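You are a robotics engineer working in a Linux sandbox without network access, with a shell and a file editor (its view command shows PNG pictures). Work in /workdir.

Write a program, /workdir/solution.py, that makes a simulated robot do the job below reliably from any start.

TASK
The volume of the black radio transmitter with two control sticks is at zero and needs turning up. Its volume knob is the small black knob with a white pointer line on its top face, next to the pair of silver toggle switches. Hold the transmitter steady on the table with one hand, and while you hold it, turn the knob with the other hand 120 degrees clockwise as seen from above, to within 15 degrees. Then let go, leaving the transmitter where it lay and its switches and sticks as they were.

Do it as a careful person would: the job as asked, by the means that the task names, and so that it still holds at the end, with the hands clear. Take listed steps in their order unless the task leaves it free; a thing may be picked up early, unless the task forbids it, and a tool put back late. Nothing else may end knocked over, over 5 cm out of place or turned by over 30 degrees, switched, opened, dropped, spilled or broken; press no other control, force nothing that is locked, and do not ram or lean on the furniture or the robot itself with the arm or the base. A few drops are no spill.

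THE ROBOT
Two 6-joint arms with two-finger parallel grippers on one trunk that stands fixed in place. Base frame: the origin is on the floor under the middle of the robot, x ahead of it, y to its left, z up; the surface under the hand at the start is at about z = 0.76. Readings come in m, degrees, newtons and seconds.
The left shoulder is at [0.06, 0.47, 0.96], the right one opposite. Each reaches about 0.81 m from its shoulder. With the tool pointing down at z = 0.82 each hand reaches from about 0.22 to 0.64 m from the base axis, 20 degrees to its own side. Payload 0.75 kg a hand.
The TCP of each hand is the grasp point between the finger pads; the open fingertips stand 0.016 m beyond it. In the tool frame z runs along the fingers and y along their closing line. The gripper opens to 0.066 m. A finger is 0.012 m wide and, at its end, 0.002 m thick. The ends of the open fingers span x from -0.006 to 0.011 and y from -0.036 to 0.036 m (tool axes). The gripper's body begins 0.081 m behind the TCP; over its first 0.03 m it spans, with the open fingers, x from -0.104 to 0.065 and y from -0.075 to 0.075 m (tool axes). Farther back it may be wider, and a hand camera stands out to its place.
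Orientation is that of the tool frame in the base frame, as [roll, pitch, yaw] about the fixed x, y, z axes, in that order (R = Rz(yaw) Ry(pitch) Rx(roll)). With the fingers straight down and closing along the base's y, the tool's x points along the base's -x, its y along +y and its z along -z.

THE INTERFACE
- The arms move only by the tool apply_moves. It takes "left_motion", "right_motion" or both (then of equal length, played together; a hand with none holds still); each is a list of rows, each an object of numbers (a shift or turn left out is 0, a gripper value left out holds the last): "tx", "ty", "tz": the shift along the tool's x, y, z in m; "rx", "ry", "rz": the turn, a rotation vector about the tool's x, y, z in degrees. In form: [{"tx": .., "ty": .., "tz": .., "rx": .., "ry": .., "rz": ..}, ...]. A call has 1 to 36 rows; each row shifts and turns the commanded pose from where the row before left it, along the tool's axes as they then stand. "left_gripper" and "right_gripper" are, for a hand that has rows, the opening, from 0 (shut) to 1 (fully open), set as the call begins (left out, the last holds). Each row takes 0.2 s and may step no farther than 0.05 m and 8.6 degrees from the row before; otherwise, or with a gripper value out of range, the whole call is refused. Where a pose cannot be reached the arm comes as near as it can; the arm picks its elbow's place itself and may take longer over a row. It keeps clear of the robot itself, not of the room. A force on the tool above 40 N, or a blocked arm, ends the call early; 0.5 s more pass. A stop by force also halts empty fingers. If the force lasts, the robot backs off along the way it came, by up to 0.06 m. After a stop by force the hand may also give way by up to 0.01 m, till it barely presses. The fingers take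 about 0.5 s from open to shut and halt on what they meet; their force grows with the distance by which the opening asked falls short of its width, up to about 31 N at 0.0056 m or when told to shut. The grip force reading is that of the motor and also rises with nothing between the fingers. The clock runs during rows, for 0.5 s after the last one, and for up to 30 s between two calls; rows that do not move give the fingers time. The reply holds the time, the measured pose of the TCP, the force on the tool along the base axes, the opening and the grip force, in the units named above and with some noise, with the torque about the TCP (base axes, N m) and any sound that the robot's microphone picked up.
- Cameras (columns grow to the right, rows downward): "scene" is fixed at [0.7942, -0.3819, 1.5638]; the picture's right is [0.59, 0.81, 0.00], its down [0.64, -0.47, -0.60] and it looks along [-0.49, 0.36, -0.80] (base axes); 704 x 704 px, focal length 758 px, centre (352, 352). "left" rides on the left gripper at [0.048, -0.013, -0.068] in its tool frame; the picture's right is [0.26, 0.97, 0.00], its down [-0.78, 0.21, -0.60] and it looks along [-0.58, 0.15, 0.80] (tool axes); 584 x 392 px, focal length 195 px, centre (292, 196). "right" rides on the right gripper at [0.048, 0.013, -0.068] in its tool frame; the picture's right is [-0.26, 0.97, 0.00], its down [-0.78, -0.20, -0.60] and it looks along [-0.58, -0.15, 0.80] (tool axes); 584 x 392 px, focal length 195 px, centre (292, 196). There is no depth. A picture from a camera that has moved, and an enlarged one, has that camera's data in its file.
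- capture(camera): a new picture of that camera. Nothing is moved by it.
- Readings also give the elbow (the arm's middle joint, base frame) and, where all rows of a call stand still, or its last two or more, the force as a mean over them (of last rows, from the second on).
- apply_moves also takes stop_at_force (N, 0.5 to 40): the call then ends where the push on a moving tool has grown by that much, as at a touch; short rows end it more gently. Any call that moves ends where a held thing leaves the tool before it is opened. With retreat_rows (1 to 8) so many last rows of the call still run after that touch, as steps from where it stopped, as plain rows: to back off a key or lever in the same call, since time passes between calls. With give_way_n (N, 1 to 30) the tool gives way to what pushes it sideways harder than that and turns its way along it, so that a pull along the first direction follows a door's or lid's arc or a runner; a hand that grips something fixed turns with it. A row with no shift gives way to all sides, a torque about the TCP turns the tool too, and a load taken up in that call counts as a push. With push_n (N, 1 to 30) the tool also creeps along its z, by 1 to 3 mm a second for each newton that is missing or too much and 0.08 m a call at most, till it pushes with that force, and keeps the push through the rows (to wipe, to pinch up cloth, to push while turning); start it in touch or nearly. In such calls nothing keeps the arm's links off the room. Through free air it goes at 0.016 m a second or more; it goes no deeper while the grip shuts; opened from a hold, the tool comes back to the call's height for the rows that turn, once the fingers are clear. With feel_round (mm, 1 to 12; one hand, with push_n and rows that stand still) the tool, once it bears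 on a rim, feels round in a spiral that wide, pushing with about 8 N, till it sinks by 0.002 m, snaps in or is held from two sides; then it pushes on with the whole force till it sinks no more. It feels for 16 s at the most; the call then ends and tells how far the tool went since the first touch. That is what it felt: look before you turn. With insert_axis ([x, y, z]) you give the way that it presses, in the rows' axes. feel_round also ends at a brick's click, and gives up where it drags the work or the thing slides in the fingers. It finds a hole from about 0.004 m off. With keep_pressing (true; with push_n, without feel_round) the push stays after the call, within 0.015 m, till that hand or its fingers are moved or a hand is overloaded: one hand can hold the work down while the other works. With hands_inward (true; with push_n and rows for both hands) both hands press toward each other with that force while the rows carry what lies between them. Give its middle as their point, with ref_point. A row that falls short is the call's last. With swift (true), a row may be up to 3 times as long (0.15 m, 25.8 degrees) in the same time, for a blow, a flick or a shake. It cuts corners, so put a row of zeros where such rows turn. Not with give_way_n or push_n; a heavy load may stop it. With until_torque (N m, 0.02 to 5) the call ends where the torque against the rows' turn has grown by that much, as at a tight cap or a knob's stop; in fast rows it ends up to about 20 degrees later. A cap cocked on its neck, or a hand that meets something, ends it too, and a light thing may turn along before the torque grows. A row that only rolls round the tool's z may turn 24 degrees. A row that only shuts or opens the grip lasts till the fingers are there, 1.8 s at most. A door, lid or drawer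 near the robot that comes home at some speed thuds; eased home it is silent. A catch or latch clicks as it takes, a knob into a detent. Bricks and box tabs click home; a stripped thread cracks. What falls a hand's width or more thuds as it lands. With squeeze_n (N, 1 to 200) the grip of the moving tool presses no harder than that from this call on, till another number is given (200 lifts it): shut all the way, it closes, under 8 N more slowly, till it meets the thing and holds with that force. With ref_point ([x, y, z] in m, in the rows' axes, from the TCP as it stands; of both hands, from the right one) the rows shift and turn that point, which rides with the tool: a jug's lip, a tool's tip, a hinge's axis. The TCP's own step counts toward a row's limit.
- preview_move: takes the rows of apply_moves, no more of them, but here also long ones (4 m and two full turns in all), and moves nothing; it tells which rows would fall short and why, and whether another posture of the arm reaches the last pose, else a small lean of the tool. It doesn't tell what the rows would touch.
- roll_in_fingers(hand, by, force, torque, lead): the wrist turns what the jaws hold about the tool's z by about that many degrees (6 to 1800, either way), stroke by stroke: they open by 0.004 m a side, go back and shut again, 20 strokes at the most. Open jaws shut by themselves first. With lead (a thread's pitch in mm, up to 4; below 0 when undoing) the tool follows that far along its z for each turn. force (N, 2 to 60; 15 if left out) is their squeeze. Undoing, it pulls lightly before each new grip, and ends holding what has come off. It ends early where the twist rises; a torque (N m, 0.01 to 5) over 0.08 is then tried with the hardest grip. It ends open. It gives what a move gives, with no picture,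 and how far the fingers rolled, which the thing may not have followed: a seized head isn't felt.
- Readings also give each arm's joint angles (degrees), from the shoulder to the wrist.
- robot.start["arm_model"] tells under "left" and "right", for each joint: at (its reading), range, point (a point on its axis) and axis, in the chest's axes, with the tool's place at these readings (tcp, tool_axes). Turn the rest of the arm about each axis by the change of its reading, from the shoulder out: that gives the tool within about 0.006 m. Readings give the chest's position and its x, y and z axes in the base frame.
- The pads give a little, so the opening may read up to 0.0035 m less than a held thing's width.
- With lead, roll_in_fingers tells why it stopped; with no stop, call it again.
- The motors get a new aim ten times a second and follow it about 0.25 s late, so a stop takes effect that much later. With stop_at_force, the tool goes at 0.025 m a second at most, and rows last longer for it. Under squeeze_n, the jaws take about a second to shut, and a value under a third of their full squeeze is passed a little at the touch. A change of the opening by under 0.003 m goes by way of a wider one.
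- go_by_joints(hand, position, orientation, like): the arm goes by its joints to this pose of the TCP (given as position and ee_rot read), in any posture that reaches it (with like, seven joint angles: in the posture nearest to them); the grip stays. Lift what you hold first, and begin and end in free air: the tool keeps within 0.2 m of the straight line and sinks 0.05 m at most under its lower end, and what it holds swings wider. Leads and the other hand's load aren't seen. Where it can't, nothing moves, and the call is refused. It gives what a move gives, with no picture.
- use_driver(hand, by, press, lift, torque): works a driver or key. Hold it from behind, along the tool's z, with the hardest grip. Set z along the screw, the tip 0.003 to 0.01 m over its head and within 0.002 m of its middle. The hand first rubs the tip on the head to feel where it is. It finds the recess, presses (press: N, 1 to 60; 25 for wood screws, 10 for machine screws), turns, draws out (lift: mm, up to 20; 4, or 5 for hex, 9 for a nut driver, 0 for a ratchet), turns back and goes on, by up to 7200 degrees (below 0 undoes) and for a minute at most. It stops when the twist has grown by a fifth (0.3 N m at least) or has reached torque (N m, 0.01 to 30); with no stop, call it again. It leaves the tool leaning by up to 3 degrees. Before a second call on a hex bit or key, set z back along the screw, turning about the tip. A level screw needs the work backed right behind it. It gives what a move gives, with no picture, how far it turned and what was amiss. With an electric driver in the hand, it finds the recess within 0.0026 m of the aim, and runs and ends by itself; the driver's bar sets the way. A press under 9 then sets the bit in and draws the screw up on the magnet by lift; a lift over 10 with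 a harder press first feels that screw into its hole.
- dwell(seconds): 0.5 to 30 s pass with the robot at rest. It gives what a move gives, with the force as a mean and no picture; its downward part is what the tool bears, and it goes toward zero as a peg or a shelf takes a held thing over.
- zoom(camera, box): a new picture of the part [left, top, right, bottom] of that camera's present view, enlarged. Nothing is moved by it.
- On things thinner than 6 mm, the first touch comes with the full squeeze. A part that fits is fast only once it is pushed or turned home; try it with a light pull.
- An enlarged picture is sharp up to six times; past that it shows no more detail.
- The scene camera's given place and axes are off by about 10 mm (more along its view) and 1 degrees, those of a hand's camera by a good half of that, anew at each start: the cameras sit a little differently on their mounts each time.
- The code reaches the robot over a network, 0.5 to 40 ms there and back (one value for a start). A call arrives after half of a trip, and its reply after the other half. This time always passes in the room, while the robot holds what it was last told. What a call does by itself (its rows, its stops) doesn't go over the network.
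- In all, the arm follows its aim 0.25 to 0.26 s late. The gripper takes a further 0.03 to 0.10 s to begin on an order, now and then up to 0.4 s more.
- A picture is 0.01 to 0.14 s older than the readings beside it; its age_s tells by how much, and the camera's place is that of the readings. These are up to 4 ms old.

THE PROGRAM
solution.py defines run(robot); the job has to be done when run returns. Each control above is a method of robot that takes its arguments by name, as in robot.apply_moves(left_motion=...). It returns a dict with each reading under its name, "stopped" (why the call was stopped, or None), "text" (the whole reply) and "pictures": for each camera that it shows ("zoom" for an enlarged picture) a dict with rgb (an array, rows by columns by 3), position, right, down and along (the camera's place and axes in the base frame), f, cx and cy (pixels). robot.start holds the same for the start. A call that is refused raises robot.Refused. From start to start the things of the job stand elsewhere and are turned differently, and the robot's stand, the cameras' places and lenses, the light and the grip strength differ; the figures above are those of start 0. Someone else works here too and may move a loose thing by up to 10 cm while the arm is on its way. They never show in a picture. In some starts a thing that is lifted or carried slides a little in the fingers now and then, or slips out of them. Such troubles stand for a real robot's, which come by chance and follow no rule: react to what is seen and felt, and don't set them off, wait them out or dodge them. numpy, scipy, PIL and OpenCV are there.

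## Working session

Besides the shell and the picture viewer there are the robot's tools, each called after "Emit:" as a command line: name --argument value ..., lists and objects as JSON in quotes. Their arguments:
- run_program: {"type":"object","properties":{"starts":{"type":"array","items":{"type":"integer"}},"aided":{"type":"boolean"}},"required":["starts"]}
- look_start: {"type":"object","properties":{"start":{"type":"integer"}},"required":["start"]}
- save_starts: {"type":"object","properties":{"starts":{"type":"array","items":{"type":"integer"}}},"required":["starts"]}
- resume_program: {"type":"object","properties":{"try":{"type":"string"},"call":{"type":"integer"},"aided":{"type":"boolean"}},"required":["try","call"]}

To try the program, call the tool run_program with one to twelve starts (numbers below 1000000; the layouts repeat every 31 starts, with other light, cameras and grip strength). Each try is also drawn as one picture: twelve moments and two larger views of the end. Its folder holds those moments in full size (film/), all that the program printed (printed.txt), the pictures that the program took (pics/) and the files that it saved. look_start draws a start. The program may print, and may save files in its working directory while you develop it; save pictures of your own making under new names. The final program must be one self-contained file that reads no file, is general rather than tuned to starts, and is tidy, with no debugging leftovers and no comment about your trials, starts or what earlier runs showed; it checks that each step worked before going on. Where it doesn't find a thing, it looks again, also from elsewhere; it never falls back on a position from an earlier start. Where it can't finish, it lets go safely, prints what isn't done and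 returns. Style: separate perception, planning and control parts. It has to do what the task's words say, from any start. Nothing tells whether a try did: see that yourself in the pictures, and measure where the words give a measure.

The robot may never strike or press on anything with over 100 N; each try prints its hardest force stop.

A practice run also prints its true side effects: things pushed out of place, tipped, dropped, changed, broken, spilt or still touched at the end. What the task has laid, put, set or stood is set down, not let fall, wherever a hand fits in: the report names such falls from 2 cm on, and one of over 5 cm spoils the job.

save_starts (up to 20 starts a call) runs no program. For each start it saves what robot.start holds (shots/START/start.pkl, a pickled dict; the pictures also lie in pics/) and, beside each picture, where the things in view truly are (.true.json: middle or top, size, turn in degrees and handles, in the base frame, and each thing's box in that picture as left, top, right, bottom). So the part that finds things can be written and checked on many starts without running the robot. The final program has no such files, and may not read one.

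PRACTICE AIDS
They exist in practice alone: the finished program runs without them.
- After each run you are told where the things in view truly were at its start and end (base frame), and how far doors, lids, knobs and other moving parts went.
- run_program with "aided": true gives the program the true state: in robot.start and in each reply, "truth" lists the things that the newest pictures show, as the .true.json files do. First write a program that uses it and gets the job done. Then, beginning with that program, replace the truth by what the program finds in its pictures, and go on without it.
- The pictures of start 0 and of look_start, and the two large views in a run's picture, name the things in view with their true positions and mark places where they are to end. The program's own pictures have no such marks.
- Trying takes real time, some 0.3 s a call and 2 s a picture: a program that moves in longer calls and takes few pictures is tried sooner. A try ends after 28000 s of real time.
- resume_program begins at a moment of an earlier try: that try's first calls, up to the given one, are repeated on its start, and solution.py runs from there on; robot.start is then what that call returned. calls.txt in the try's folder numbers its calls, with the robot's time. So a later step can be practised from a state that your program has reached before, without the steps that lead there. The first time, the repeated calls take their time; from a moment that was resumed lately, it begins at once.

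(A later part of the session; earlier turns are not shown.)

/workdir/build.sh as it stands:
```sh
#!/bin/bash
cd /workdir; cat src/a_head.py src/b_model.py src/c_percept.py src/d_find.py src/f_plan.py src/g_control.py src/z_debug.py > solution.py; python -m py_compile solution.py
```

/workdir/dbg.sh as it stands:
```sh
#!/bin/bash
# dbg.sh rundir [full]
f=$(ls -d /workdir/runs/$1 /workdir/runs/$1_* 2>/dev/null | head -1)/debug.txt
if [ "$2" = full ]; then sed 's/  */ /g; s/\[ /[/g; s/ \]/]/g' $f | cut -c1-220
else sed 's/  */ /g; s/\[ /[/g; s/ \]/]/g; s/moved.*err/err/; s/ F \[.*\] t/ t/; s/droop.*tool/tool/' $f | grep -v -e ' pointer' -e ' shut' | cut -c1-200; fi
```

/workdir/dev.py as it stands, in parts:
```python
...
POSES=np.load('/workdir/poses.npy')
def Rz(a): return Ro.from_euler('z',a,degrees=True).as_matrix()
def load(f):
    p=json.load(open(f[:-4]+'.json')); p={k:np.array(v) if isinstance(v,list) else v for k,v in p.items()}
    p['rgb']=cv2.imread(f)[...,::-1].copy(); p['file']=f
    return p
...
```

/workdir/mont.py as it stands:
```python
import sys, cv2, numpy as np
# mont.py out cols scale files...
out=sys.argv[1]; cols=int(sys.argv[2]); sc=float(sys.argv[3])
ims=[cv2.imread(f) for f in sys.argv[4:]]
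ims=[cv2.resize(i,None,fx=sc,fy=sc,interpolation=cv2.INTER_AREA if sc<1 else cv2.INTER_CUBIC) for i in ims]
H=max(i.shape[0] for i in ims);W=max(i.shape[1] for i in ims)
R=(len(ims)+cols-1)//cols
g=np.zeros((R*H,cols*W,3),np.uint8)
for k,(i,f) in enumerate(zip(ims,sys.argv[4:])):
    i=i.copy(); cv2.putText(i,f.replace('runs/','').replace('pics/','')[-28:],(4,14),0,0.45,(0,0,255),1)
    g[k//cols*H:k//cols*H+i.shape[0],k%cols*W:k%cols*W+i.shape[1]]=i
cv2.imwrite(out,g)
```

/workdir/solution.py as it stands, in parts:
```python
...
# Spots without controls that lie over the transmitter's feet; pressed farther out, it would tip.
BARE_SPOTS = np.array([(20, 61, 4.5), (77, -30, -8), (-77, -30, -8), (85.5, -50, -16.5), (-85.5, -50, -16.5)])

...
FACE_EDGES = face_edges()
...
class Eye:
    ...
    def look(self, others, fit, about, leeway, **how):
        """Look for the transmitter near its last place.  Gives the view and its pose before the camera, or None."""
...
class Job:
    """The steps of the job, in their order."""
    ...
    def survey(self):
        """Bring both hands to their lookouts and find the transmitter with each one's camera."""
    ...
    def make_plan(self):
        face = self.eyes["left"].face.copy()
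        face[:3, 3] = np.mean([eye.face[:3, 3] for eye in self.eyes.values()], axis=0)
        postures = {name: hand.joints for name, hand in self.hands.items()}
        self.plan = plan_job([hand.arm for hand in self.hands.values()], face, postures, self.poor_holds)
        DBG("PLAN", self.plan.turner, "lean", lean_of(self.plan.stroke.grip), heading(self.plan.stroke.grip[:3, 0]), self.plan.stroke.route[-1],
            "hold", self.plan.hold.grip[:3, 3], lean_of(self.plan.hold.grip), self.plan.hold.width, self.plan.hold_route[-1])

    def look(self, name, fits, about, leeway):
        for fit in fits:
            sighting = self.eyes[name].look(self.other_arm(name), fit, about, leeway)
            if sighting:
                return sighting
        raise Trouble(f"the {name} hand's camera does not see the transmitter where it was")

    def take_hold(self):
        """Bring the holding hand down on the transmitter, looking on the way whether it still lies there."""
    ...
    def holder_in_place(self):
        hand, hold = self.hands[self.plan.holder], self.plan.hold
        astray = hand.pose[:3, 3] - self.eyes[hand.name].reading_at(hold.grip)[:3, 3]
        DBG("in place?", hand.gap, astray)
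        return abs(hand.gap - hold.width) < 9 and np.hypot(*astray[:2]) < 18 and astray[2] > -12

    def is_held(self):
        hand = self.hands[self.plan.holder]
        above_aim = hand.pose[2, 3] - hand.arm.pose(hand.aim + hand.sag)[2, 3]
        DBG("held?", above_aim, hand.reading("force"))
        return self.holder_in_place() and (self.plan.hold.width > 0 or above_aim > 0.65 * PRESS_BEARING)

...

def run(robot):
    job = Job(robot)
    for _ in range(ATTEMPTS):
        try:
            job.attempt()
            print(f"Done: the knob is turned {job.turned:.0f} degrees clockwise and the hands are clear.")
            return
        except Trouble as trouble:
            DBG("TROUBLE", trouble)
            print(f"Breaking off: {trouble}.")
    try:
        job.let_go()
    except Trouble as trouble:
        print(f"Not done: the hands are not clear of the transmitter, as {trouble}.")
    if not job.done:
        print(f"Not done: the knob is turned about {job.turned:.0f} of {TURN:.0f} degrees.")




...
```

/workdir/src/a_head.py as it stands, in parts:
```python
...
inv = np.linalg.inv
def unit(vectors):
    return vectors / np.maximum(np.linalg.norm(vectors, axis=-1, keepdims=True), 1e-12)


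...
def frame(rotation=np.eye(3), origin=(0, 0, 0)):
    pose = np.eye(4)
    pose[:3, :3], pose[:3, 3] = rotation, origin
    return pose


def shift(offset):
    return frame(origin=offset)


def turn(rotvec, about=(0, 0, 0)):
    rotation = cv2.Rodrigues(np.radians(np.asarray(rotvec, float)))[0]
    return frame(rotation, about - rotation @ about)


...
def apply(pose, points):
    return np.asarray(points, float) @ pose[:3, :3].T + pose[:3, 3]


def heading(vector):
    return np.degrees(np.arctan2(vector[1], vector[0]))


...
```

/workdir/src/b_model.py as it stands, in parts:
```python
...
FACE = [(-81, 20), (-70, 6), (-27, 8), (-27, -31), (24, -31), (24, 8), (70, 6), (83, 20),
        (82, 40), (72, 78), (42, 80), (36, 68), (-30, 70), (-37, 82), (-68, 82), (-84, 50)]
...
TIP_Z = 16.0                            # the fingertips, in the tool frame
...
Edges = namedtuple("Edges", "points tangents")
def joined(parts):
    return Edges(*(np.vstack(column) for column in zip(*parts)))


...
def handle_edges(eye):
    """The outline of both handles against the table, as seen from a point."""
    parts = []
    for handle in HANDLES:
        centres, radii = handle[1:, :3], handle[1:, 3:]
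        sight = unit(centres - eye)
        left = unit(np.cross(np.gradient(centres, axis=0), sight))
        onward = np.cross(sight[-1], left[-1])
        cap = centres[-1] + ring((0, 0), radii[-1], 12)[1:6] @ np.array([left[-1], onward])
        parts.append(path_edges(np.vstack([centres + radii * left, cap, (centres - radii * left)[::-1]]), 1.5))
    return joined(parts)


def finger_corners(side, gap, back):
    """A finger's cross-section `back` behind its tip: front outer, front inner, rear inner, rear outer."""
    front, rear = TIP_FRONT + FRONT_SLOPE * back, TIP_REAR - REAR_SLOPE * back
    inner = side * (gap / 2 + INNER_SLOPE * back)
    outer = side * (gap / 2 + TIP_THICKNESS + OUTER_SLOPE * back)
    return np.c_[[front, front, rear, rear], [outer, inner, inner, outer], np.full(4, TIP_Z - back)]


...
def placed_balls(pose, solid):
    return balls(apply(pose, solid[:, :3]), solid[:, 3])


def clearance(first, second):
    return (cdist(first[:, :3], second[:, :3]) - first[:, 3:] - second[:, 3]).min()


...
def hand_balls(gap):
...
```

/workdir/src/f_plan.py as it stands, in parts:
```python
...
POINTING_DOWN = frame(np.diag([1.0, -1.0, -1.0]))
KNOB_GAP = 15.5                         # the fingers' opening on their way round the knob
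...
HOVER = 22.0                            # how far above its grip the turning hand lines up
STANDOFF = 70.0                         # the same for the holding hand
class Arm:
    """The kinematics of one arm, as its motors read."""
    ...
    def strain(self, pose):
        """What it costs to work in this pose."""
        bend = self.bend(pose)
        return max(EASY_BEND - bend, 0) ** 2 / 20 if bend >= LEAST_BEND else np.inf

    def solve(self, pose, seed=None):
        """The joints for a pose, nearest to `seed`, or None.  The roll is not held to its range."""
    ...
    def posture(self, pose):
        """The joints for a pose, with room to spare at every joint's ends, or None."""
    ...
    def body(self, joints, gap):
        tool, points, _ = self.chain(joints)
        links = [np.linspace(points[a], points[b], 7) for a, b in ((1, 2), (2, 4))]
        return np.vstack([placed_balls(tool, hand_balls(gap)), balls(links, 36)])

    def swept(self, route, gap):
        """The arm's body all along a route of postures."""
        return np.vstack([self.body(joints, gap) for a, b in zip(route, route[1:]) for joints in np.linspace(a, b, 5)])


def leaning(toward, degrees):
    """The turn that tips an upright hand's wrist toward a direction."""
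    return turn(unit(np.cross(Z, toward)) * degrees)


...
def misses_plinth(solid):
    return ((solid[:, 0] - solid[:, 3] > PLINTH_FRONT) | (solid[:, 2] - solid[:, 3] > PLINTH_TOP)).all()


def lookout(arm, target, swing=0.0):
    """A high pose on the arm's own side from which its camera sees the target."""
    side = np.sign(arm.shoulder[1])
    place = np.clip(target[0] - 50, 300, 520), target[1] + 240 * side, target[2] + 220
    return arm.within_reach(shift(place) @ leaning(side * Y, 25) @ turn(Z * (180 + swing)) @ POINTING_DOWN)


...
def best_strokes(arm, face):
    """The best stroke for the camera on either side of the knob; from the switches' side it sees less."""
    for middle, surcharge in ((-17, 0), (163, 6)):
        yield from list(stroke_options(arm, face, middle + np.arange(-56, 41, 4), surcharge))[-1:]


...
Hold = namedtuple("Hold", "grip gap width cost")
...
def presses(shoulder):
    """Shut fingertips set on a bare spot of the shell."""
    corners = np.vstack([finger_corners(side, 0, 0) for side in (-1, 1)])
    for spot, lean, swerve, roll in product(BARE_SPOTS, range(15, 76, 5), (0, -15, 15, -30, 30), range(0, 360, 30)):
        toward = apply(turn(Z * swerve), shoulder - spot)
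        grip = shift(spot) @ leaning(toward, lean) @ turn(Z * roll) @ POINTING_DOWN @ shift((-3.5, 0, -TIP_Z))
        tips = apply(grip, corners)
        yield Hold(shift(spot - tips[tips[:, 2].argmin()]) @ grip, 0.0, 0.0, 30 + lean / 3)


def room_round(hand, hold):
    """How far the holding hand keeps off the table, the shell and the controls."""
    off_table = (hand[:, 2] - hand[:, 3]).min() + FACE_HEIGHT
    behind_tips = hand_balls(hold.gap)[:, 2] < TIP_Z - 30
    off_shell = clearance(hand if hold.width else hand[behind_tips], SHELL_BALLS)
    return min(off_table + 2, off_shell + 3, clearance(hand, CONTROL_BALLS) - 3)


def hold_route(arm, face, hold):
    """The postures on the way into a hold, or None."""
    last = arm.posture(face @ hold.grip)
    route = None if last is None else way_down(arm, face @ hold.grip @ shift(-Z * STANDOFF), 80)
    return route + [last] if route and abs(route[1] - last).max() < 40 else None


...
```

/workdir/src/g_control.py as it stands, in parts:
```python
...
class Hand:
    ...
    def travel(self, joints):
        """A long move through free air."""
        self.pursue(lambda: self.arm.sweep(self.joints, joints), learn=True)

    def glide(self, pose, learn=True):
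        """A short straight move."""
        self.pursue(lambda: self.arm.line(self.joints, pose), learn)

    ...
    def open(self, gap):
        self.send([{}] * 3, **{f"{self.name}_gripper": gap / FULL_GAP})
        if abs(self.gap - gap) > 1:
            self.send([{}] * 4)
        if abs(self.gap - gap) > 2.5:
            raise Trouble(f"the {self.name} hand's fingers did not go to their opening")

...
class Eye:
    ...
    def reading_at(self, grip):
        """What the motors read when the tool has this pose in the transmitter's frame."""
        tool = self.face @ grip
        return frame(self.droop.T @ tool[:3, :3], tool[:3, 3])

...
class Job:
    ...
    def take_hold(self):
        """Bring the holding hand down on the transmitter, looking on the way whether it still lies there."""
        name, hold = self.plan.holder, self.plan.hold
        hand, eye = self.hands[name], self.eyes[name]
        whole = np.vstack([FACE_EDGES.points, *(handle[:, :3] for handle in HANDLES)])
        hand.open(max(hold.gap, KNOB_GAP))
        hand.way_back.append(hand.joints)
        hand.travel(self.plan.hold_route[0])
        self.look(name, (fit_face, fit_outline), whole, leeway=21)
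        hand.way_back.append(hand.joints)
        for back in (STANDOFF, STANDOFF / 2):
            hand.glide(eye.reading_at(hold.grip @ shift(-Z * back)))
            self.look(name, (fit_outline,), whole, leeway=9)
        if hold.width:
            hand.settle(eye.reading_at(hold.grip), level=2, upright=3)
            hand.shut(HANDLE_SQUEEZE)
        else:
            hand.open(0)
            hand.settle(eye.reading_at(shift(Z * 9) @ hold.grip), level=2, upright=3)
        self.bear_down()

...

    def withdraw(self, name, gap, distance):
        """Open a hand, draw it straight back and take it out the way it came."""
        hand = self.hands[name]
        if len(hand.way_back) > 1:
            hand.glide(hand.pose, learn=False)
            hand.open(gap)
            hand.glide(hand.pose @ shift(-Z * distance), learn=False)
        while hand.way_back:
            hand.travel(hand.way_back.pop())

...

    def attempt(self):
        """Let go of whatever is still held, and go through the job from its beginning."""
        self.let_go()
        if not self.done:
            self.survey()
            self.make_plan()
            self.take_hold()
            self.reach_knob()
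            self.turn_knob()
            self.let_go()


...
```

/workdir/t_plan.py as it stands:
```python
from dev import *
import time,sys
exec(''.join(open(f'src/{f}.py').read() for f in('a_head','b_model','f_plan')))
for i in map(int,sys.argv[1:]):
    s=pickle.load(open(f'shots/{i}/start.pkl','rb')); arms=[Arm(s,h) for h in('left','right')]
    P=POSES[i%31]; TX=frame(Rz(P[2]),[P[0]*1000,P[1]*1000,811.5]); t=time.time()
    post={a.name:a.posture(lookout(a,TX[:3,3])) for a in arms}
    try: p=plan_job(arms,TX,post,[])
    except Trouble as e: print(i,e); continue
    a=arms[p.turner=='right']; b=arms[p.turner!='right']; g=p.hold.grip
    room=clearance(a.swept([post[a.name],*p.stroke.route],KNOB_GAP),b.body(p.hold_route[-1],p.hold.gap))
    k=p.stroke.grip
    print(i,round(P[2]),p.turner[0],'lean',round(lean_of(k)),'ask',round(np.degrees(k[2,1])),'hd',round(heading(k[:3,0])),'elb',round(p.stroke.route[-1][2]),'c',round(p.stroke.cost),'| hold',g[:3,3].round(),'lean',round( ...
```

```bash
cd /workdir; python mont.py /tmp/m1.png 2 0.62 runs/022_start40/d012_fit.jpg runs/022_start40/d013_fit.jpg runs/022_start32/d010_fit.jpg runs/022_start32/d013_fit.jpg
```

```text
(no output)
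```

View /tmp/m1.png

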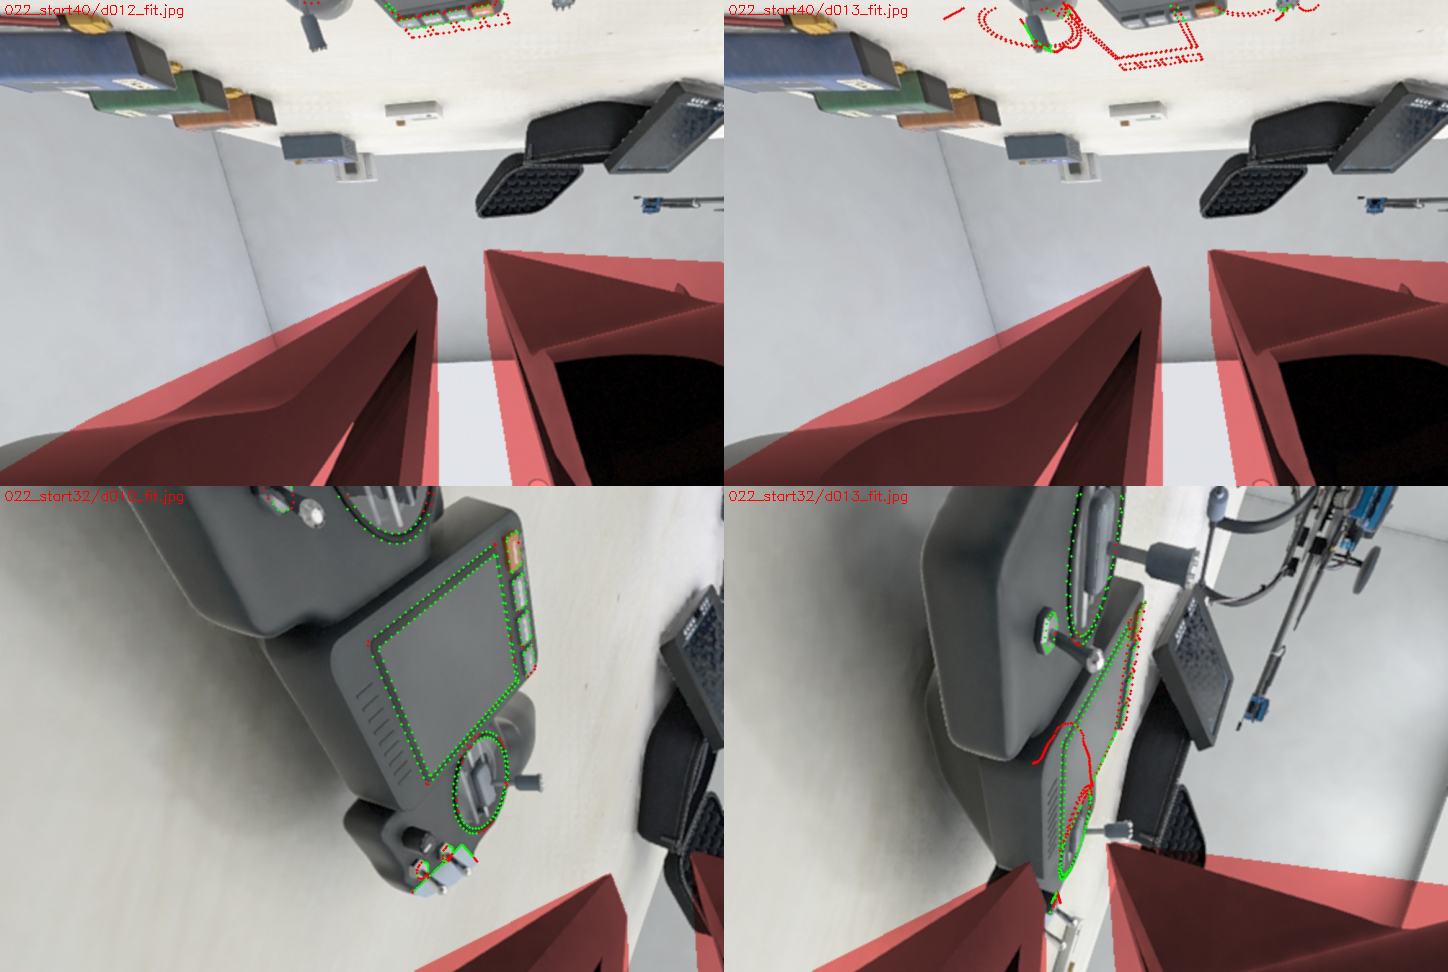

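```bash
cd /workdir; python - <<'E'
p='src/b_model.py'; s=open(p).read()
s=s.replace('''    """The outline of both handles against the table, as seen from a point."""''','''    """The outline of both handles against the table, as far as the face does not hide it from a point."""''')
s=s.replace('''(centres - radii * left)[::-1]]), 1.5))
    return joined(parts)
''','''(centres - radii * left)[::-1]]), 1.5))
    points, tangents = joined(parts)
    crossings = points + (eye - points) * points[:, 2:] / (points[:, 2:] - eye[2])
    shown = [cv2.pointPolygonTest(np.float32(FACE), (x, y), False) < 0 for x, y, _ in crossings]
    return Edges(points[shown], tangents[shown])
''')
open(p,'w').write(s)
p='src/f_plan.py'; s=open(p).read()
s=s.replace('''        yield Hold(shift(spot - tips[tips[:, 2].argmin()]) @ grip, 0.0, 0.0, 30 + lean / 3)
''','''        camera_below = max(0.0, -grip[2, 0])
        if camera_below < 0.45:
            yield Hold(shift(spot - tips[tips[:, 2].argmin()]) @ grip, 0.0, 0.0, 30 + lean / 3 + 15 * camera_below)
''')
s=s.replace('''def hold_route(arm, face, hold):''','''def short_of(hold, distance):
    """The holding hand's pose on its way in: a grip comes along the fingers, a press more from above."""
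    back = -hold.grip[:3, 2]
    return shift(distance * (back if hold.width else unit(back + Z))) @ hold.grip


def hold_route(arm, face, hold):''')
s=s.replace("face @ hold.grip @ shift(-Z * STANDOFF)","face @ short_of(hold, STANDOFF)")
open(p,'w').write(s)
p='src/g_control.py'; s=open(p).read()
s=s.replace("eye.reading_at(hold.grip @ shift(-Z * back))","eye.reading_at(short_of(hold, back))")
a=s.index("    def withdraw(self"); b=s.index("    def attempt(self")
s=s[:a]+'''    def withdraw(self, name, gap, step):
        """Ease a hand off, open it, draw it back by a step in its own frame and take it out the way it came."""
        hand = self.hands[name]
        if len(hand.way_back) > 1:
            hand.glide(hand.pose, learn=False)
            hand.open(gap)
            hand.glide(hand.pose @ step, learn=False)
        while hand.way_back:
            hand.travel(hand.way_back.pop())

    def let_go(self):
        if self.plan:
            hold = self.plan.hold
            self.withdraw(self.plan.turner, KNOB_GAP, shift(-Z * HOVER))
            self.withdraw(self.plan.holder, hold.gap, inv(hold.grip) @ short_of(hold, 50))

'''+s[b:]
open(p,'w').write(s)
E
./build.sh; python t_plan.py 0 1 9 & python t_plan.py 15 26 27; wait
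```

```text
15 73 l lean 0 ask 0 hd -17 elb 106 c 1 | hold [-97. -51.  -5.] lean 50 w 0.0 c 47 elb 52 apart 59 room 28 x [ 0.7 -0.1  0.7] [ 47.  61.  52.  53.  36. 119.] 3
26 68 l lean 0 ask 0 hd -17 elb 103 c 1 | hold [-98. -49.  -6.] lean 55 w 0.0 c 48 elb 58 apart 52 room 13 x [ 0.6 -0.   0.8] [ 50.  60.  58.  62.  18. 109.] 3
0 70 r lean 12 ask 6 hd -44 elb 57 c 28 | hold [ 83. -22.   5.] lean 45 w 0.0 c 47 elb 55 apart 49 room 10 x [-0.7 -0.3  0.6] [ 35.  58.  55.  30.  28. 113.] 6
27 92 r lean 8 ask 7 hd -17 elb 48 c 25 | hold [ 84. -24.   6.] lean 40 w 0.0 c 44 elb 54 apart 54 room 19 x [-0.8  0.6  0.3] [34. 56. 54. 22. 33. 81.] 3
1 -164 l lean 4 ask 1 hd -17 elb 90 c 1 | hold [20. 77. 13.] lean 75 w 0.0 c 72 elb 86 apart 27 room 13 x [ 0.9 -0.3 -0.4] [ 59.  52.  86. 143.  37. -90.] 6
9 148 r lean 28 ask 24 hd -26 elb 44 c 132 | hold [ 88. -63. -25.] lean 0 w 29.0 c 0 elb 109 apart 97 room 11 x [-0.2  1.   0. ] [ 29.  27. 109.   0.  44.  99.] 10
```

```bash
cd /workdir; cat > t_hold.py <<'E'
from dev import *
import time,sys
exec(''.join(open(f'src/{f}.py').read() for f in('a_head','b_model','f_plan')))
SPOTS=np.array([(20,61,4.5),(24,63,4.5),(38,61,0)],float)
for i in map(int,sys.argv[1:]):
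    s=pickle.load(open(f'shots/{i}/start.pkl','rb')); arms=[Arm(s,h) for h in('left','right')]
    P=POSES[i%31]; face=frame(Rz(P[2]),[P[0]*1000,P[1]*1000,811.5])
    post={a.name:a.posture(lookout(a,face[:3,3])) for a in arms}
    turner,holder=arms
    for stroke in list(best_strokes(turner,face))[:1]:
        print(i,'stroke',round(stroke.cost),round(heading(stroke.grip[:3,0])))
        turning=turner.swept([post[turner.name],*stroke.route],KNOB_GAP)
        sh=apply(inv(face),holder.shoulder)
        for spot in SPOTS:
            c=[]
            for lean,sw,roll in product(range(45,86,5),range(-60,61,10),range(0,360,15)):
                toward=apply(turn(Z*sw),sh-spot)
                grip=shift(spot)@leaning(toward,lean)@turn(Z*roll)@POINTING_DOWN@shift((-3.5,0,-TIP_Z))
                if grip[2,0]<-.7: continue
                tips=apply(grip,np.vstack([finger_corners(side,0,0) for side in(-1,1)]))
                hold=Hold(shift(spot-tips[tips[:,2].argmin()])@grip,0.,0.,30+lean/3)
                cost=hold.cost+holder.strain(face@hold.grip)/3
                if cost>200: continue
                hand=placed_balls(hold.grip,hand_balls(0.)); 
                if not misses_plinth(placed_balls(face,hand)): continue
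                room=room_round(hand,hold)
                if room<0: continue
                apart=clearance(turning,placed_balls(face,hand))
                if apart<5: continue
                c.append((cost+2*max(0,11-room)+max(0,50-apart)/2,lean,sw,roll,100*grip[2,0],room,apart,hold))
            for e in sorted(c,key=lambda e:e[0])[:9]:
                r=hold_route(holder,face,e[-1]); j=holder.solve(face@e[-1].grip)
                print('  ',spot,np.round(e[:-1]).astype(int),'route' if r else 'none',j if j is None else j.round().astype(int),r and round(clearance(turning,holder.body(r[-1],0.))),flush=True)
    print(holder.low,holder.high)
E
python t_hold.py 1 > /tmp/h1.txt & python t_hold.py 9 > /tmp/h9.txt; wait; cat /tmp/h1.txt /tmp/h9.txt
```

```text
1 stroke 1 -17
   [20.  61.   4.5] [ 67  75  10 345 -25  11  27] route [ 61  51  87 154  36 -88] 27
   [20.  61.   4.5] [ 67  75  10   0 -48  10  28] route [  61   51   88  154   36 -103] 28
   [20.  61.   4.5] [ 69  70  10 345 -24  13  19] route [ 61  50  87 149  29 -83] 19
   [20.  61.   4.5] [ 70  70  10   0 -47  12  18] route [ 61  49  87 150  29 -98] 18
   [20.  61.   4.5] [ 70  75  20   0 -33  14  21] route [ 57  53  83 132  40 -78] 21
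   [20.  61.   4.5] [ 71  65  10 345 -23  14  12] route [ 61  48  85 141  22 -75] 12
   [20.  61.   4.5] [ 72  55   0 330 -14  10   6] none [ 65  46  81 -17  -3  97] None
   [20.  61.   4.5] [ 72  70   0 330 -16   8  26] none None None
   [20.  61.   4.5] [ 72  80  10   0 -49   7  34] route [  61   53   88  157   43 -106] 34
   [24.  63.   4.5] [ 64  75  10 345 -25  12  31] route [ 61  51  89 155  37 -88] 31
   [24.  63.   4.5] [ 67  70  10 345 -24  13  23] route [ 61  49  88 150  30 -83] 23
   [24.  63.   4.5] [ 68  75  20   0 -33  14  25] route [ 57  53  84 133  40 -78] 25
   [24.  63.   4.5] [ 69  65  10 345 -23  13  16] route [ 61  48  86 142  22 -76] 16
   [24.  63.   4.5] [ 70  75  10   0 -48   8  31] route [  61   51   89  155   36 -103] 31
   [24.  63.   4.5] [ 70  70  20   0 -32  15  17] route [ 57  51  83 126  34 -72] 17
   [24.  63.   4.5] [ 70  60  10 345 -22  14  10] route [ 61  47  84 127  16 -61] 10
   [24.  63.   4.5] [ 70  65   0 330 -15   9  23] none None None
   [24.  63.   4.5] [ 71  60  10 255  84  12   9] route [ 62  47  85 131  16  26] 9
   [38. 61.  0.] [ 80  75  30   0 -15   7  18] route [ 54  56  79 115  47 -57] 18
   [38. 61.  0.] [ 80  75  40  15 -23   8  10] route [ 52  60  69 100  54 -51] 10
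   [38. 61.  0.] [ 81  75  50 225  54   9   7] none [ 50  65  58  89  63 116] None
   [38. 61.  0.] [ 81  75  20 345  -6   4  26] route [ 57  53  86 134  42 -64] 26
   [38. 61.  0.] [ 81  75  40 195  23   7  14] route [ 52  59  71 101  54 127] 14
   [38. 61.  0.] [ 82  70  20 345  -6   5  18] route [ 58  51  85 128  35 -58] 18
   [38. 61.  0.] [ 82  85  10  15 -69   0  46] route [  62   55   90  160   52 -123] 46
   [38. 61.  0.] [ 83  75  50 210  31   8   7] none [ 50  65  58  89  63 132] None
   [38. 61.  0.] [ 83  70  30   0 -14   7   9] route [ 55  54  78 108  42 -50] 9
[-175. -104.    2. -175. -105. -175.] [175.  70. 178. 175. 126. 175.]
9 stroke 1 -17
   [20.  61.   4.5] [ 69  60 -40 345 -33  11  14] route [ 72  61  54 -71  46 164] 14
   [20.  61.   4.5] [ 71  60 -40 255  80  11   9] route [ 73  62  52 -71  46 253] 9
   [20.  61.   4.5] [ 72  60 -40 330 -11  11   7] none [ 72  61  55 -72  46 180] None
   [20.  61.   4.5] [ 72  60 -30 165  18  12   5] route [ 70  57  63 -79  34  -2] 5
   [20.  61.   4.5] [ 73  65 -30   0 -41  15   8] none [ 70  57  66 -92  35 175] None
   [20.  61.   4.5] [ 73  75 -10 195  36  13  14] route [  65   55   79 -153   32   48] 14
   [20.  61.   4.5] [ 75  75 -10  15 -36  15  11] none [ 64  54  80  25 -31  49] None
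   [20.  61.   4.5] [ 75  70 -10 195  35  18   6] route [  65   53   78 -147   25   42] 6
   [20.  61.   4.5] [ 75  75   0 210  44  15   9] none None None
   [24.  63.   4.5] [ 70  55 -40 345 -30  12   7] route [ 72  60  52 -62  46 156] 7
   [24.  63.   4.5] [ 71  65 -30   0 -41  12  11] none [ 71  56  67 -93  35 176] None
   [24.  63.   4.5] [ 72  60 -30 255  85  13   6] route [ 71  56  64 -80  34 269] 6
   [24.  63.   4.5] [ 73  75 -10  15 -36  15  14] none [ 64  54  80  25 -32  50] None
   [24.  63.   4.5] [ 75  75   0 210  44  14  11] none None None
   [24.  63.   4.5] [ 75  70 -10  15 -35  19   6] none [ 64  53  79  31 -25  44] None
   [24.  63.   4.5] [ 76  80 -10  30 -59  11  13] none [ 65  56  81  22 -38  38] None
   [24.  63.   4.5] [ 76  75 -10 210  58  13   8] route [  65   55   80 -153   32   34] 8
   [24.  63.   4.5] [ 77  75 -10   0 -11  12   6] none [ 64  54  81  25 -32  65] None
   [38. 61.  0.] [ 80  75   0 210  42   7  15] none None None
   [38. 61.  0.] [ 81  75 -10   0 -10   7  13] none [ 65  55  79  25 -32  66] None
   [38. 61.  0.] [ 81  75 -10  15 -34   6  20] none [ 65  55  79  25 -32  51] None
   [38. 61.  0.] [ 82  55 -30 255  81   4   8] route [ 71  57  59 -66  34 256] 8
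   [38. 61.  0.] [ 83  55 -40 255  77   4  11] route [ 73  63  48 -61  47 246] 11
   [38. 61.  0.] [ 83  75   0  15 -18   8   6] none [ 61  55  80  -2 -30  81] None
   [38. 61.  0.] [ 84  75   0 195  18   7   9] none None None
   [38. 61.  0.] [ 84  70   0 210  41   6   7] none None None
   [38. 61.  0.] [ 85  55 -40 105 -52   5   6] none [ 74  65  44 -59  48  33] None
[-175. -104.    2. -175. -105. -175.] [175.  70. 178. 175. 126. 175.]
```

```bash
cd /workdir; ./build.sh; python - <<'E'
s=open('solution.py').read()
s=s.replace("BARE_SPOTS = np.array([(20, 61, 4.5),","BARE_SPOTS = np.array([(73, 52, 0),")
s+='''
def run(robot):
    job = Job(robot); job.survey(); job.make_plan()
    def ramp():
        hand = job.hands[job.plan.holder]
        for depth in (13, 14, 18, 22, 26, 30):
            hand.glide(shift(-Z * depth) @ hand.pose, learn=False)
            r = robot.dwell(seconds=1); job.link.readings = r
            job.is_held(); print(depth, r[hand.name + "_force"], r[hand.name + "_moment"])
            try: job.look(job.plan.turner, (fit_face,), FACE_EDGES.points, leeway=9)
            except Trouble: print("lost")
            if not job.holder_in_place(): break
    job.bear_down = ramp
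    job.take_hold(); job.let_go()
'''
open('solution.py','w').write(s)
E
```

```text
(no output)
```

Emit:
run_program --starts '[40,32]'

```text
start 40: the program crashed; ended at 70 s after 45 calls; force stops 0; side effects: none; picture: runs/023_start40/film.png
truly, at the start (base frame, m): radio transmitter middle [0.451, 0.18, 0.786], turned 148.0 degrees; transmitter volume knob middle [0.448, 0.091, 0.815], turned to 0.0 degrees (shut 0.0, open 240.0); pitch stick middle [0.387, 0.19, 0.83], turned to 0.0 degrees (shut 0.0, open 25.0); transmitter backlight switch middle [0.364, 0.151, 0.82], turned to -22.0 degrees (shut -22.0, open 22.0); roll gimbal middle [0.387, 0.19, 0.811], turned to -0.0 degrees (shut 0.0, open 25.0); transmitter power button middle [0.448, 0.209, 0.816], slid to -0.0 (shut 0.0, open 0.001); transmitter bind button middle [0.459, 0.202, 0.816], slid to -0.0 (shut 0.0, open 0.001); transmitter beeper button middle [0.471, 0.195, 0.816], slid to -0.0 (shut 0.0, open 0.001); transmitter arm switch middle [0.456, 0.077, 0.82], turned to -22.0 degrees (shut -22.0, open 22.0); transmitter calibrate button middle [0.483, 0.187, 0.816], slid to -0.0 (shut 0.0, open 0.001); transmitter mode switch middle [0.47, 0.087, 0.82], turned to -22.0 degrees (shut -22.0, open 22.0); throttle stick middle [0.492, 0.135, 0.828], turned to -25.0 degrees (shut -25.0, open 25.0); yaw gimbal middle [0.487, 0.127, 0.811], turned to 0.0 degrees (shut 0.0, open 25.0)
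truly, at the end (base frame, m): radio transmitter middle [0.458, 0.174, 0.786], turned 143.0 degrees; transmitter volume knob middle [0.447, 0.087, 0.815], turned to 0.0 degrees (shut 0.0, open 240.0); transmitter backlight switch middle [0.369, 0.153, 0.82], turned to -22.0 degrees (shut -22.0, open 22.0); pitch stick middle [0.395, 0.19, 0.83], turned to -0.3 degrees (shut 0.0, open 25.0); roll gimbal middle [0.394, 0.19, 0.811], turned to -0.2 degrees (shut 0.0, open 25.0); transmitter power button middle [0.457, 0.204, 0.816], slid to -0.0 (shut 0.0, open 0.001); transmitter bind button middle [0.468, 0.196, 0.816], slid to -0.0 (shut 0.0, open 0.001); transmitter beeper button middle [0.479, 0.188, 0.816], slid to -0.0 (shut 0.0, open 0.001); transmitter calibrate button middle [0.49, 0.18, 0.816], slid to -0.0 (shut 0.0, open 0.001); transmitter arm switch middle [0.454, 0.072, 0.82], turned to -22.0 degrees (shut -22.0, open 22.0); yaw gimbal middle [0.489, 0.119, 0.811], turned to -0.2 degrees (shut 0.0, open 25.0); transmitter mode switch middle [0.469, 0.081, 0.82], turned to -22.0 degrees (shut -22.0, open 22.0); throttle stick middle [0.495, 0.126, 0.828], turned to -25.0 degrees (shut -25.0, open 25.0); blue battery plug middle [0.758, 0.073, 0.764], turned 39.0 degrees
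truly, parts that move: transmitter volume knob turns from 0 (shut) to 240 (open) degrees: 0 at the start, 0 to 0 on the way, 0 at the end; pitch stick turns from 0 (shut) to 25 (open) degrees: 0 at the start, -0.3 to 0.1 on the way, -0.3 at the end; transmitter backlight switch turns from -22 (shut) to 22 (open) degrees: -22 at the start, -22 to -22 on the way, -22 at the end; roll gimbal turns from 0 (shut) to 25 (open) degrees: -0 at the start, -0.2 to 0.2 on the way, -0.2 at the end; transmitter power button slides from 0 (shut) to 1 (open) mm: -0 at the start, -0 to -0 on the way, -0 at the end; transmitter bind button slides from 0 (shut) to 1 (open) mm: -0 at the start, -0 to -0 on the way, -0 at the end; transmitter beeper button slides from 0 (shut) to 1 (open) mm: -0 at the start, -0 to -0 on the way, -0 at the end; transmitter arm switch turns from -22 (shut) to 22 (open) degrees: -22 at the start, -22 to -22 on the way, -22 at the end
", line 844, in aim_through
    self.send([row_between(a, b) for a, b in zip(poses, poses[1:])])
    ~~~~~~~~~^^^^^^^^^^^^^^^^^^^^^^^^^^^^^^^^^^^^^^^^^^^^^^^^^^^^^^^
  File "solution.py", line 826, in send
    self.link.act("apply_moves", **{f"{self.name}_motion": rows[at:at + MOST_ROWS]}, **options)
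    ~~~~~~~~~~~~~^^^^^^^^^^^^^^^^^^^^^^^^^^^^^^^^^^^^^^^^^^^^^^^^^^^^^^^^^^^^^^^^^^^^^^^^^^^^^^
  File "solution.py", line 780, in act
    raise HeldUp(f"a move was held up ({self.readings['stopped'] or 'out of reach'})")
<run_path>.HeldUp: a move was held up (out of reach)

During handling of the above exception, another exception occurred:

Traceback (most recent call last):
  File "solution.py", line 1219, in run
    job.take_hold(); job.let_go()
                     ~~~~~~~~~~^^
  File "solution.py", line 1157, in let_go
    self.withdraw(self.plan.holder, hold.gap, inv(hold.grip) @ short_of(hold, 50))
    ~~~~~~~~~~~~~^^^^^^^^^^^^^^^^^^^^^^^^^^^^^^^^^^^^^^^^^^^^^^^^^^^^^^^^^^^^^^^^^
  File "solution.py", line 1149, in withdraw
    hand.glide(hand.pose @ step, learn=False)
    ~~~~~~~~~~^^^^^^^^^^^^^^^^^^^^^^^^^^^^^^^
  File "solution.py", line 874, in glide
    self.pursue(lambda: self.arm.line(self.joints, pose), learn)
    ~~~~~~~~~~~^^^^^^^^^^^^^^^^^^^^^^^^^^^^^^^^^^^^^^^^^^^^^^^^^
  File "solution.py", line 866, in pursue
    self.follow(path_from_here(), learn=False)
    ~~~~~~~~~~~^^^^^^^^^^^^^^^^^^^^^^^^^^^^^^^
  File "solution.py", line 853, in follow
    self.aim_through([start + leads[0], *(path + leads), path[-1] + leads[-1], path[-1] - self.sag])
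    ~~~~~~~~~~~~~~~~^^^^^^^^^^^^^^^^^^^^^^^^^^^^^^^^^^^^^^^^^^^^^^^^^^^^^^^^^^^^^^^^^^^^^^^^^^^^^^^^
  File "solution.py", line 844, in aim_through
    self.send([row_between(a, b) for a, b in zip(poses, poses[1:])])
    ~~~~~~~~~^^^^^^^^^^^^^^^^^^^^^^^^^^^^^^^^^^^^^^^^^^^^^^^^^^^^^^^
  File "solution.py", line 826, in send
    self.link.act("apply_moves", **{f"{self.name}_motion": rows[at:at + MOST_ROWS]}, **options)
    ~~~~~~~~~~~~~^^^^^^^^^^^^^^^^^^^^^^^^^^^^^^^^^^^^^^^^^^^^^^^^^^^^^^^^^^^^^^^^^^^^^^^^^^^^^^
  File "solution.py", line 780, in act
    raise HeldUp(f"a move was held up ({self.readings['stopped'] or 'out of reach'})")
<run_path>.HeldUp: a move was held up (out of reach)

start 32: the program crashed; ended at 59 s after 35 calls; force stops 0; side effects: transmitter is still touched; pitch gimbal is still touched; picture: runs/023_start32/film.png
truly, at the start (base frame, m): radio transmitter middle [0.336, 0.206, 0.786], turned -164.0 degrees; transmitter volume knob middle [0.4, 0.144, 0.815], turned to 0.0 degrees (shut 0.0, open 240.0); transmitter bind button middle [0.325, 0.227, 0.816], slid to -0.0 (shut 0.0, open 0.001); transmitter power button middle [0.311, 0.223, 0.816], slid to -0.0 (shut 0.0, open 0.001); transmitter beeper button middle [0.338, 0.23, 0.816], slid to -0.0 (shut 0.0, open 0.001); transmitter calibrate button middle [0.351, 0.234, 0.816], slid to -0.0 (shut 0.0, open 0.001); pitch stick middle [0.285, 0.165, 0.83], turned to 0.0 degrees (shut 0.0, open 25.0); throttle stick middle [0.397, 0.206, 0.828], turned to -25.0 degrees (shut -25.0, open 25.0); roll gimbal middle [0.285, 0.165, 0.811], turned to -0.0 degrees (shut 0.0, open 25.0); yaw gimbal middle [0.399, 0.197, 0.811], turned to 0.0 degrees (shut 0.0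, open 25.0); transmitter backlight switch middle [0.3, 0.122, 0.82], turned to -22.0 degrees (shut -22.0, open 22.0)
truly, at the end (base frame, m): radio transmitter middle [0.34, 0.208, 0.786], turned -167.0 degrees; transmitter volume knob middle [0.4, 0.144, 0.815], turned to 0.0 degrees (shut 0.0, open 240.0); pitch stick middle [0.286, 0.17, 0.83], turned to -0.0 degrees (shut 0.0, open 25.0); roll gimbal middle [0.287, 0.17, 0.811], turned to 2.0 degrees (shut 0.0, open 25.0); transmitter backlight switch middle [0.299, 0.127, 0.82], turned to -22.0 degrees (shut -22.0, open 22.0); transmitter power button middle [0.316, 0.227, 0.816], slid to -0.0 (shut 0.0, open 0.001); transmitter bind button middle [0.329, 0.23, 0.816], slid to -0.0 (shut 0.0, open 0.001); transmitter beeper button middle [0.343, 0.233, 0.817], slid to -0.0 (shut 0.0, open 0.001); transmitter calibrate button middle [0.356, 0.236, 0.817], slid to -0.0 (shut 0.0, open 0.001); yaw gimbal middle [0.402, 0.197, 0.812], turned to -0.0 degrees (shut 0.0, open 25.0); throttle stick middle [0.4, 0.206, 0.828], turned to -25.0 degrees (shut -25.0, open 25.0); transmitter arm switch middle [0.416, 0.139, 0.82], turned to -22.0 degrees (shut -22.0, open 22.0); transmitter mode switch middle [0.418, 0.157, 0.82], turned to -22.0 degrees (shut -22.0, open 22.0); front right motor middle [0.255, 0.788, 0.97], turned to -0.0 degrees (shut 0.0, open 360.0); monitor power button middle [0.414, 0.73, 0.785], slid to -0.0 (shut 0.0, open 0.001); monitor source button middle [0.411, 0.743, 0.785], slid to -0.0 (shut 0.0, open 0.001)
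truly, parts that move: transmitter volume knob turns from 0 (shut) to 240 (open) degrees: 0 at the start, 0 to 0 on the way, 0 at the end; transmitter bind button slides from 0 (shut) to 1 (open) mm: -0 at the start, -0 to -0 on the way, -0 at the end; transmitter power button slides from 0 (shut) to 1 (open) mm: -0 at the start, -0 to -0 on the way, -0 at the end; transmitter beeper button slides from 0 (shut) to 1 (open) mm: -0 at the start, -0 to -0 on the way, -0 at the end; transmitter calibrate button slides from 0 (shut) to 1 (open) mm: -0 at the start, -0 to -0 on the way, -0 at the end; pitch stick turns from 0 (shut) to 25 (open) degrees: 0 at the start, 0 to 0 on the way, -0 at the end; throttle stick turns from -25 (shut) to 25 (open) degrees: -25 at the start, -25 to -25 on the way, -25 at the end; roll gimbal turns from 0 (shut) to 25 (open) degrees: -0 at the start, -0 to 2 on the way, 2 at the end
~~~~~~~~~~~~~^^^^^^^^^^^^^^^^^^^^^^^^^^^^^^^^^^^^^^^^^^^^^^^^^^^^^^^^^^^^^^^^^^^^^^^^^^^^^^^^
  File "solution.py", line 844, in aim_through
    self.send([row_between(a, b) for a, b in zip(poses, poses[1:])])
    ~~~~~~~~~^^^^^^^^^^^^^^^^^^^^^^^^^^^^^^^^^^^^^^^^^^^^^^^^^^^^^^^
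  File "solution.py", line 826, in send
    self.link.act("apply_moves", **{f"{self.name}_motion": rows[at:at + MOST_ROWS]}, **options)
    ~~~~~~~~~~~~~^^^^^^^^^^^^^^^^^^^^^^^^^^^^^^^^^^^^^^^^^^^^^^^^^^^^^^^^^^^^^^^^^^^^^^^^^^^^^^
  File "solution.py", line 780, in act
    raise HeldUp(f"a move was held up ({self.readings['stopped'] or 'out of reach'})")
<run_path>.HeldUp: a move was held up (out of reach)

During handling of the above exception, another exception occurred:

Traceback (most recent call last):
  File "solution.py", line 1219, in run
    job.take_hold(); job.let_go()
    ~~~~~~~~~~~~~^^
  File "solution.py", line 1055, in take_hold
    self.bear_down()
    ~~~~~~~~~~~~~~^^
  File "solution.py", line 1212, in ramp
    hand.glide(shift(-Z * depth) @ hand.pose, learn=False)
    ~~~~~~~~~~^^^^^^^^^^^^^^^^^^^^^^^^^^^^^^^^^^^^^^^^^^^^
  File "solution.py", line 874, in glide
    self.pursue(lambda: self.arm.line(self.joints, pose), learn)
    ~~~~~~~~~~~^^^^^^^^^^^^^^^^^^^^^^^^^^^^^^^^^^^^^^^^^^^^^^^^^
  File "solution.py", line 866, in pursue
    self.follow(path_from_here(), learn=False)
    ~~~~~~~~~~~^^^^^^^^^^^^^^^^^^^^^^^^^^^^^^^
  File "solution.py", line 853, in follow
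    self.aim_through([start + leads[0], *(path + leads), path[-1] + leads[-1], path[-1] - self.sag])
    ~~~~~~~~~~~~~~~~^^^^^^^^^^^^^^^^^^^^^^^^^^^^^^^^^^^^^^^^^^^^^^^^^^^^^^^^^^^^^^^^^^^^^^^^^^^^^^^^
  File "solution.py", line 844, in aim_through
    self.send([row_between(a, b) for a, b in zip(poses, poses[1:])])
    ~~~~~~~~~^^^^^^^^^^^^^^^^^^^^^^^^^^^^^^^^^^^^^^^^^^^^^^^^^^^^^^^
  File "solution.py", line 826, in send
    self.link.act("apply_moves", **{f"{self.name}_motion": rows[at:at + MOST_ROWS]}, **options)
    ~~~~~~~~~~~~~^^^^^^^^^^^^^^^^^^^^^^^^^^^^^^^^^^^^^^^^^^^^^^^^^^^^^^^^^^^^^^^^^^^^^^^^^^^^^^
  File "solution.py", line 780, in act
    raise HeldUp(f"a move was held up ({self.readings['stopped'] or 'out of reach'})")
<run_path>.HeldUp: a move was held up (out of reach)
```

```bash
cd /workdir; ./build.sh; for s in 40 32; do ./dbg.sh 023_start$s full | grep -e PLAN -e held -e 'in place' -e 'left face' | uniq -f1 | sed 's/change.*droop/droop/; s/tool.*//' | awk '!(/in place/ && p ~ /face/) {print} {p=$0}'; done
```

```text
7 left face [448.34 180.81 808.34] 147.6 droop [-2.96 0.08 0.] 
10 PLAN left lean 3.99999999999995 -17.012311496960383 [44.32 43.33 68.1 -0.02 64.63 -21.08] hold [78.39 61.8 11.64] 49.999999999999986 0.0 [73.17 62.15 46.9 -49.07 38.87 166.02]
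22 held? 4.763210736138035 [-0.1, 0.1, -0.1]
23 in place? 0.2 [-0.34 0.49 0.22]
25 left face [448.87 181. 808.16] 147.7 droop [-2.95 0.05 0.] 
28 held? 13.771742954309047 [-3.5, -12.4, 4.9]
29 in place? 0.2 [0.57 3.62 -0.01]
31 left face [448.76 180.93 808.19] 147.7 droop [-2.95 0.07 0.] 
34 held? 15.32473011897946 [0.4, 3.5, 3.0]
35 in place? 0.2 [1.72 7.83 -2.69]
37 left face [432.29 182.79 807.49] 147.6 droop [-2.56 3.48 0.] 
40 held? 15.144169246630895 [0.0, 1.3, 4.2]
41 in place? 0.2 [0.77 14.07 -9.54]
46 held? 13.774729710143106 [-4.7, -15.2, 6.9]
47 in place? 0.2 [-3.28 23.85 -21.77]
5 left face [340.15 207.32 808.33] -162.8 droop [-1.19 -2.05 0.] 
8 PLAN left lean 3.99999999999995 -17.016290791124614 [44.4 32.13 89.04 -3.73 56.42 30.5] hold [84.07 57.6 13.17] 45.0 0.0 [65.76 44.27 80.27 47.98 17.6 -142.83]
20 held? 4.957745754289817 [1.7, 2.3, -0.8]
21 in place? 0.1 [1.16 -0.91 -0.72]
23 left face [340.11 207.85 808.16] -162.8 droop [-1.17 -2.1 0.] 
26 held? 13.369636066111184 [-3.6, -7.4, 5.2]
27 in place? 0.1 [2.98 2.68 -1.35]
29 left face [339.01 206.75 809.3] -162.8 droop [-1.4 -1.9 0.] 
32 held? 17.360843960550255 [2.6, 5.2, 3.0]
33 in place? 0.1 [6.21 8.4 -1.99]
35 left face [340.03 207.81 808.55] -162.8 droop [-1.22 -2.08 0.] 
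38 held? 20.7181729739782 [-1.4, -2.6, 7.6]
39 in place? 0.1 [9.18 14.94 -3.27]
41 left face [340.4 208.01 808.49] -162.9 droop [-1.21 -2.14 0.] 
```

```bash
cd /workdir; for s in 40 32; do grep -h -A3 'HELD UP' runs/023_start$s/debug.txt | cut -c1-420 | head -12; ./dbg.sh 023_start$s full | grep moved | tail -4 | sed 's/sag.*err/err/'; done
```

```text
44 HELD UP time: 59.1
left_position: [0.4051, 0.4249, 1.026]
left_ee_rot: [-159.8, -14.7, -147.8]
left_force: [0.1, 0.0, 0.1]
--
51 HELD UP time: 67.9
left_position: [0.4051, 0.4249, 1.026]
left_ee_rot: [-159.8, -14.7, -147.8]
left_force: [0.0, -0.2, -0.1]
--
52 HELD UP time: 70.1
left_position: [0.4051, 0.4249, 1.026]
33 right moved [0. 2.03 -0.48 -1.73 -0.93 2.14] miss [-0.02 -1. -0.47 0.22 0.02 -0.44] err [1.27 4.17 15.15] F [1.6, 3.1, 3.0] t 51.6
39 right moved [0. 2.57 -0.77 -2.12 -1.03 2.59] miss [0.24 -0.62 -1.24 0.72 0.43 -1.09] err [-1.04 6.24 15.05] F [0.8, 2.1, 4.8] t 55.4
45 right moved [-0.49 0.86 1.48 -1.95 -0.65 2.24] miss [0.44 0.15 -2.78 2.66 0.64 -3.04] err [-4.17 9.78 13.55] F [-4.8, -17.7, 7.8] t 61.6
50 right moved [0. 0. 0. 0. 0. 0.] miss [-0.06 -0.01 -0.29 0.4 0. -0.6] err [0.45 0.73 1.58] F [-3.3, -10.8, 3.1] t 65.0
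43 HELD UP time: 56.4
left_position: [0.3088, 0.4183, 1.027]
left_ee_rot: [-155.2, -1.1, -179.9]
left_force: [2.0, 1.1, -0.2]
--
44 HELD UP time: 58.6
left_position: [0.3088, 0.4183, 1.027]
left_ee_rot: [-155.2, -1.1, -179.9]
left_force: [2.4, -0.2, -0.1]
19 right moved [0. 1.5 0.03 4.42 -0.96 -4.57] miss [0.01 -0.43 -0.02 -0.32 -0.14 0.27] err [0.97 1.01 4.88] F [2.5, 2.0, -0.3] t 41.5
25 right moved [0. 1.66 -0.06 5.27 -0.92 -5.43] miss [0.03 -1.09 0.02 0.04 -0.19 -0.27] err [1.41 2.65 12.08] F [-3.6, -8.2, 5.4] t 45.1
31 right moved [0. 2.17 -0.15 7.77 -0.96 -7.97] miss [-0.1 -1.17 -0.6 1.02 0.07 -1.43] err [3.24 5.92 17.47] F [1.4, 5.1, 2.2] t 48.9
37 right moved [0. 2.69 -0.29 10.66 -0.72 -10.9] miss [-0.01 -1.53 -0.62 -0.86 0.01 0.5] err [2.96 6.39 20.88] F [-0.2, -1.9, 7.1] t 52.8
```

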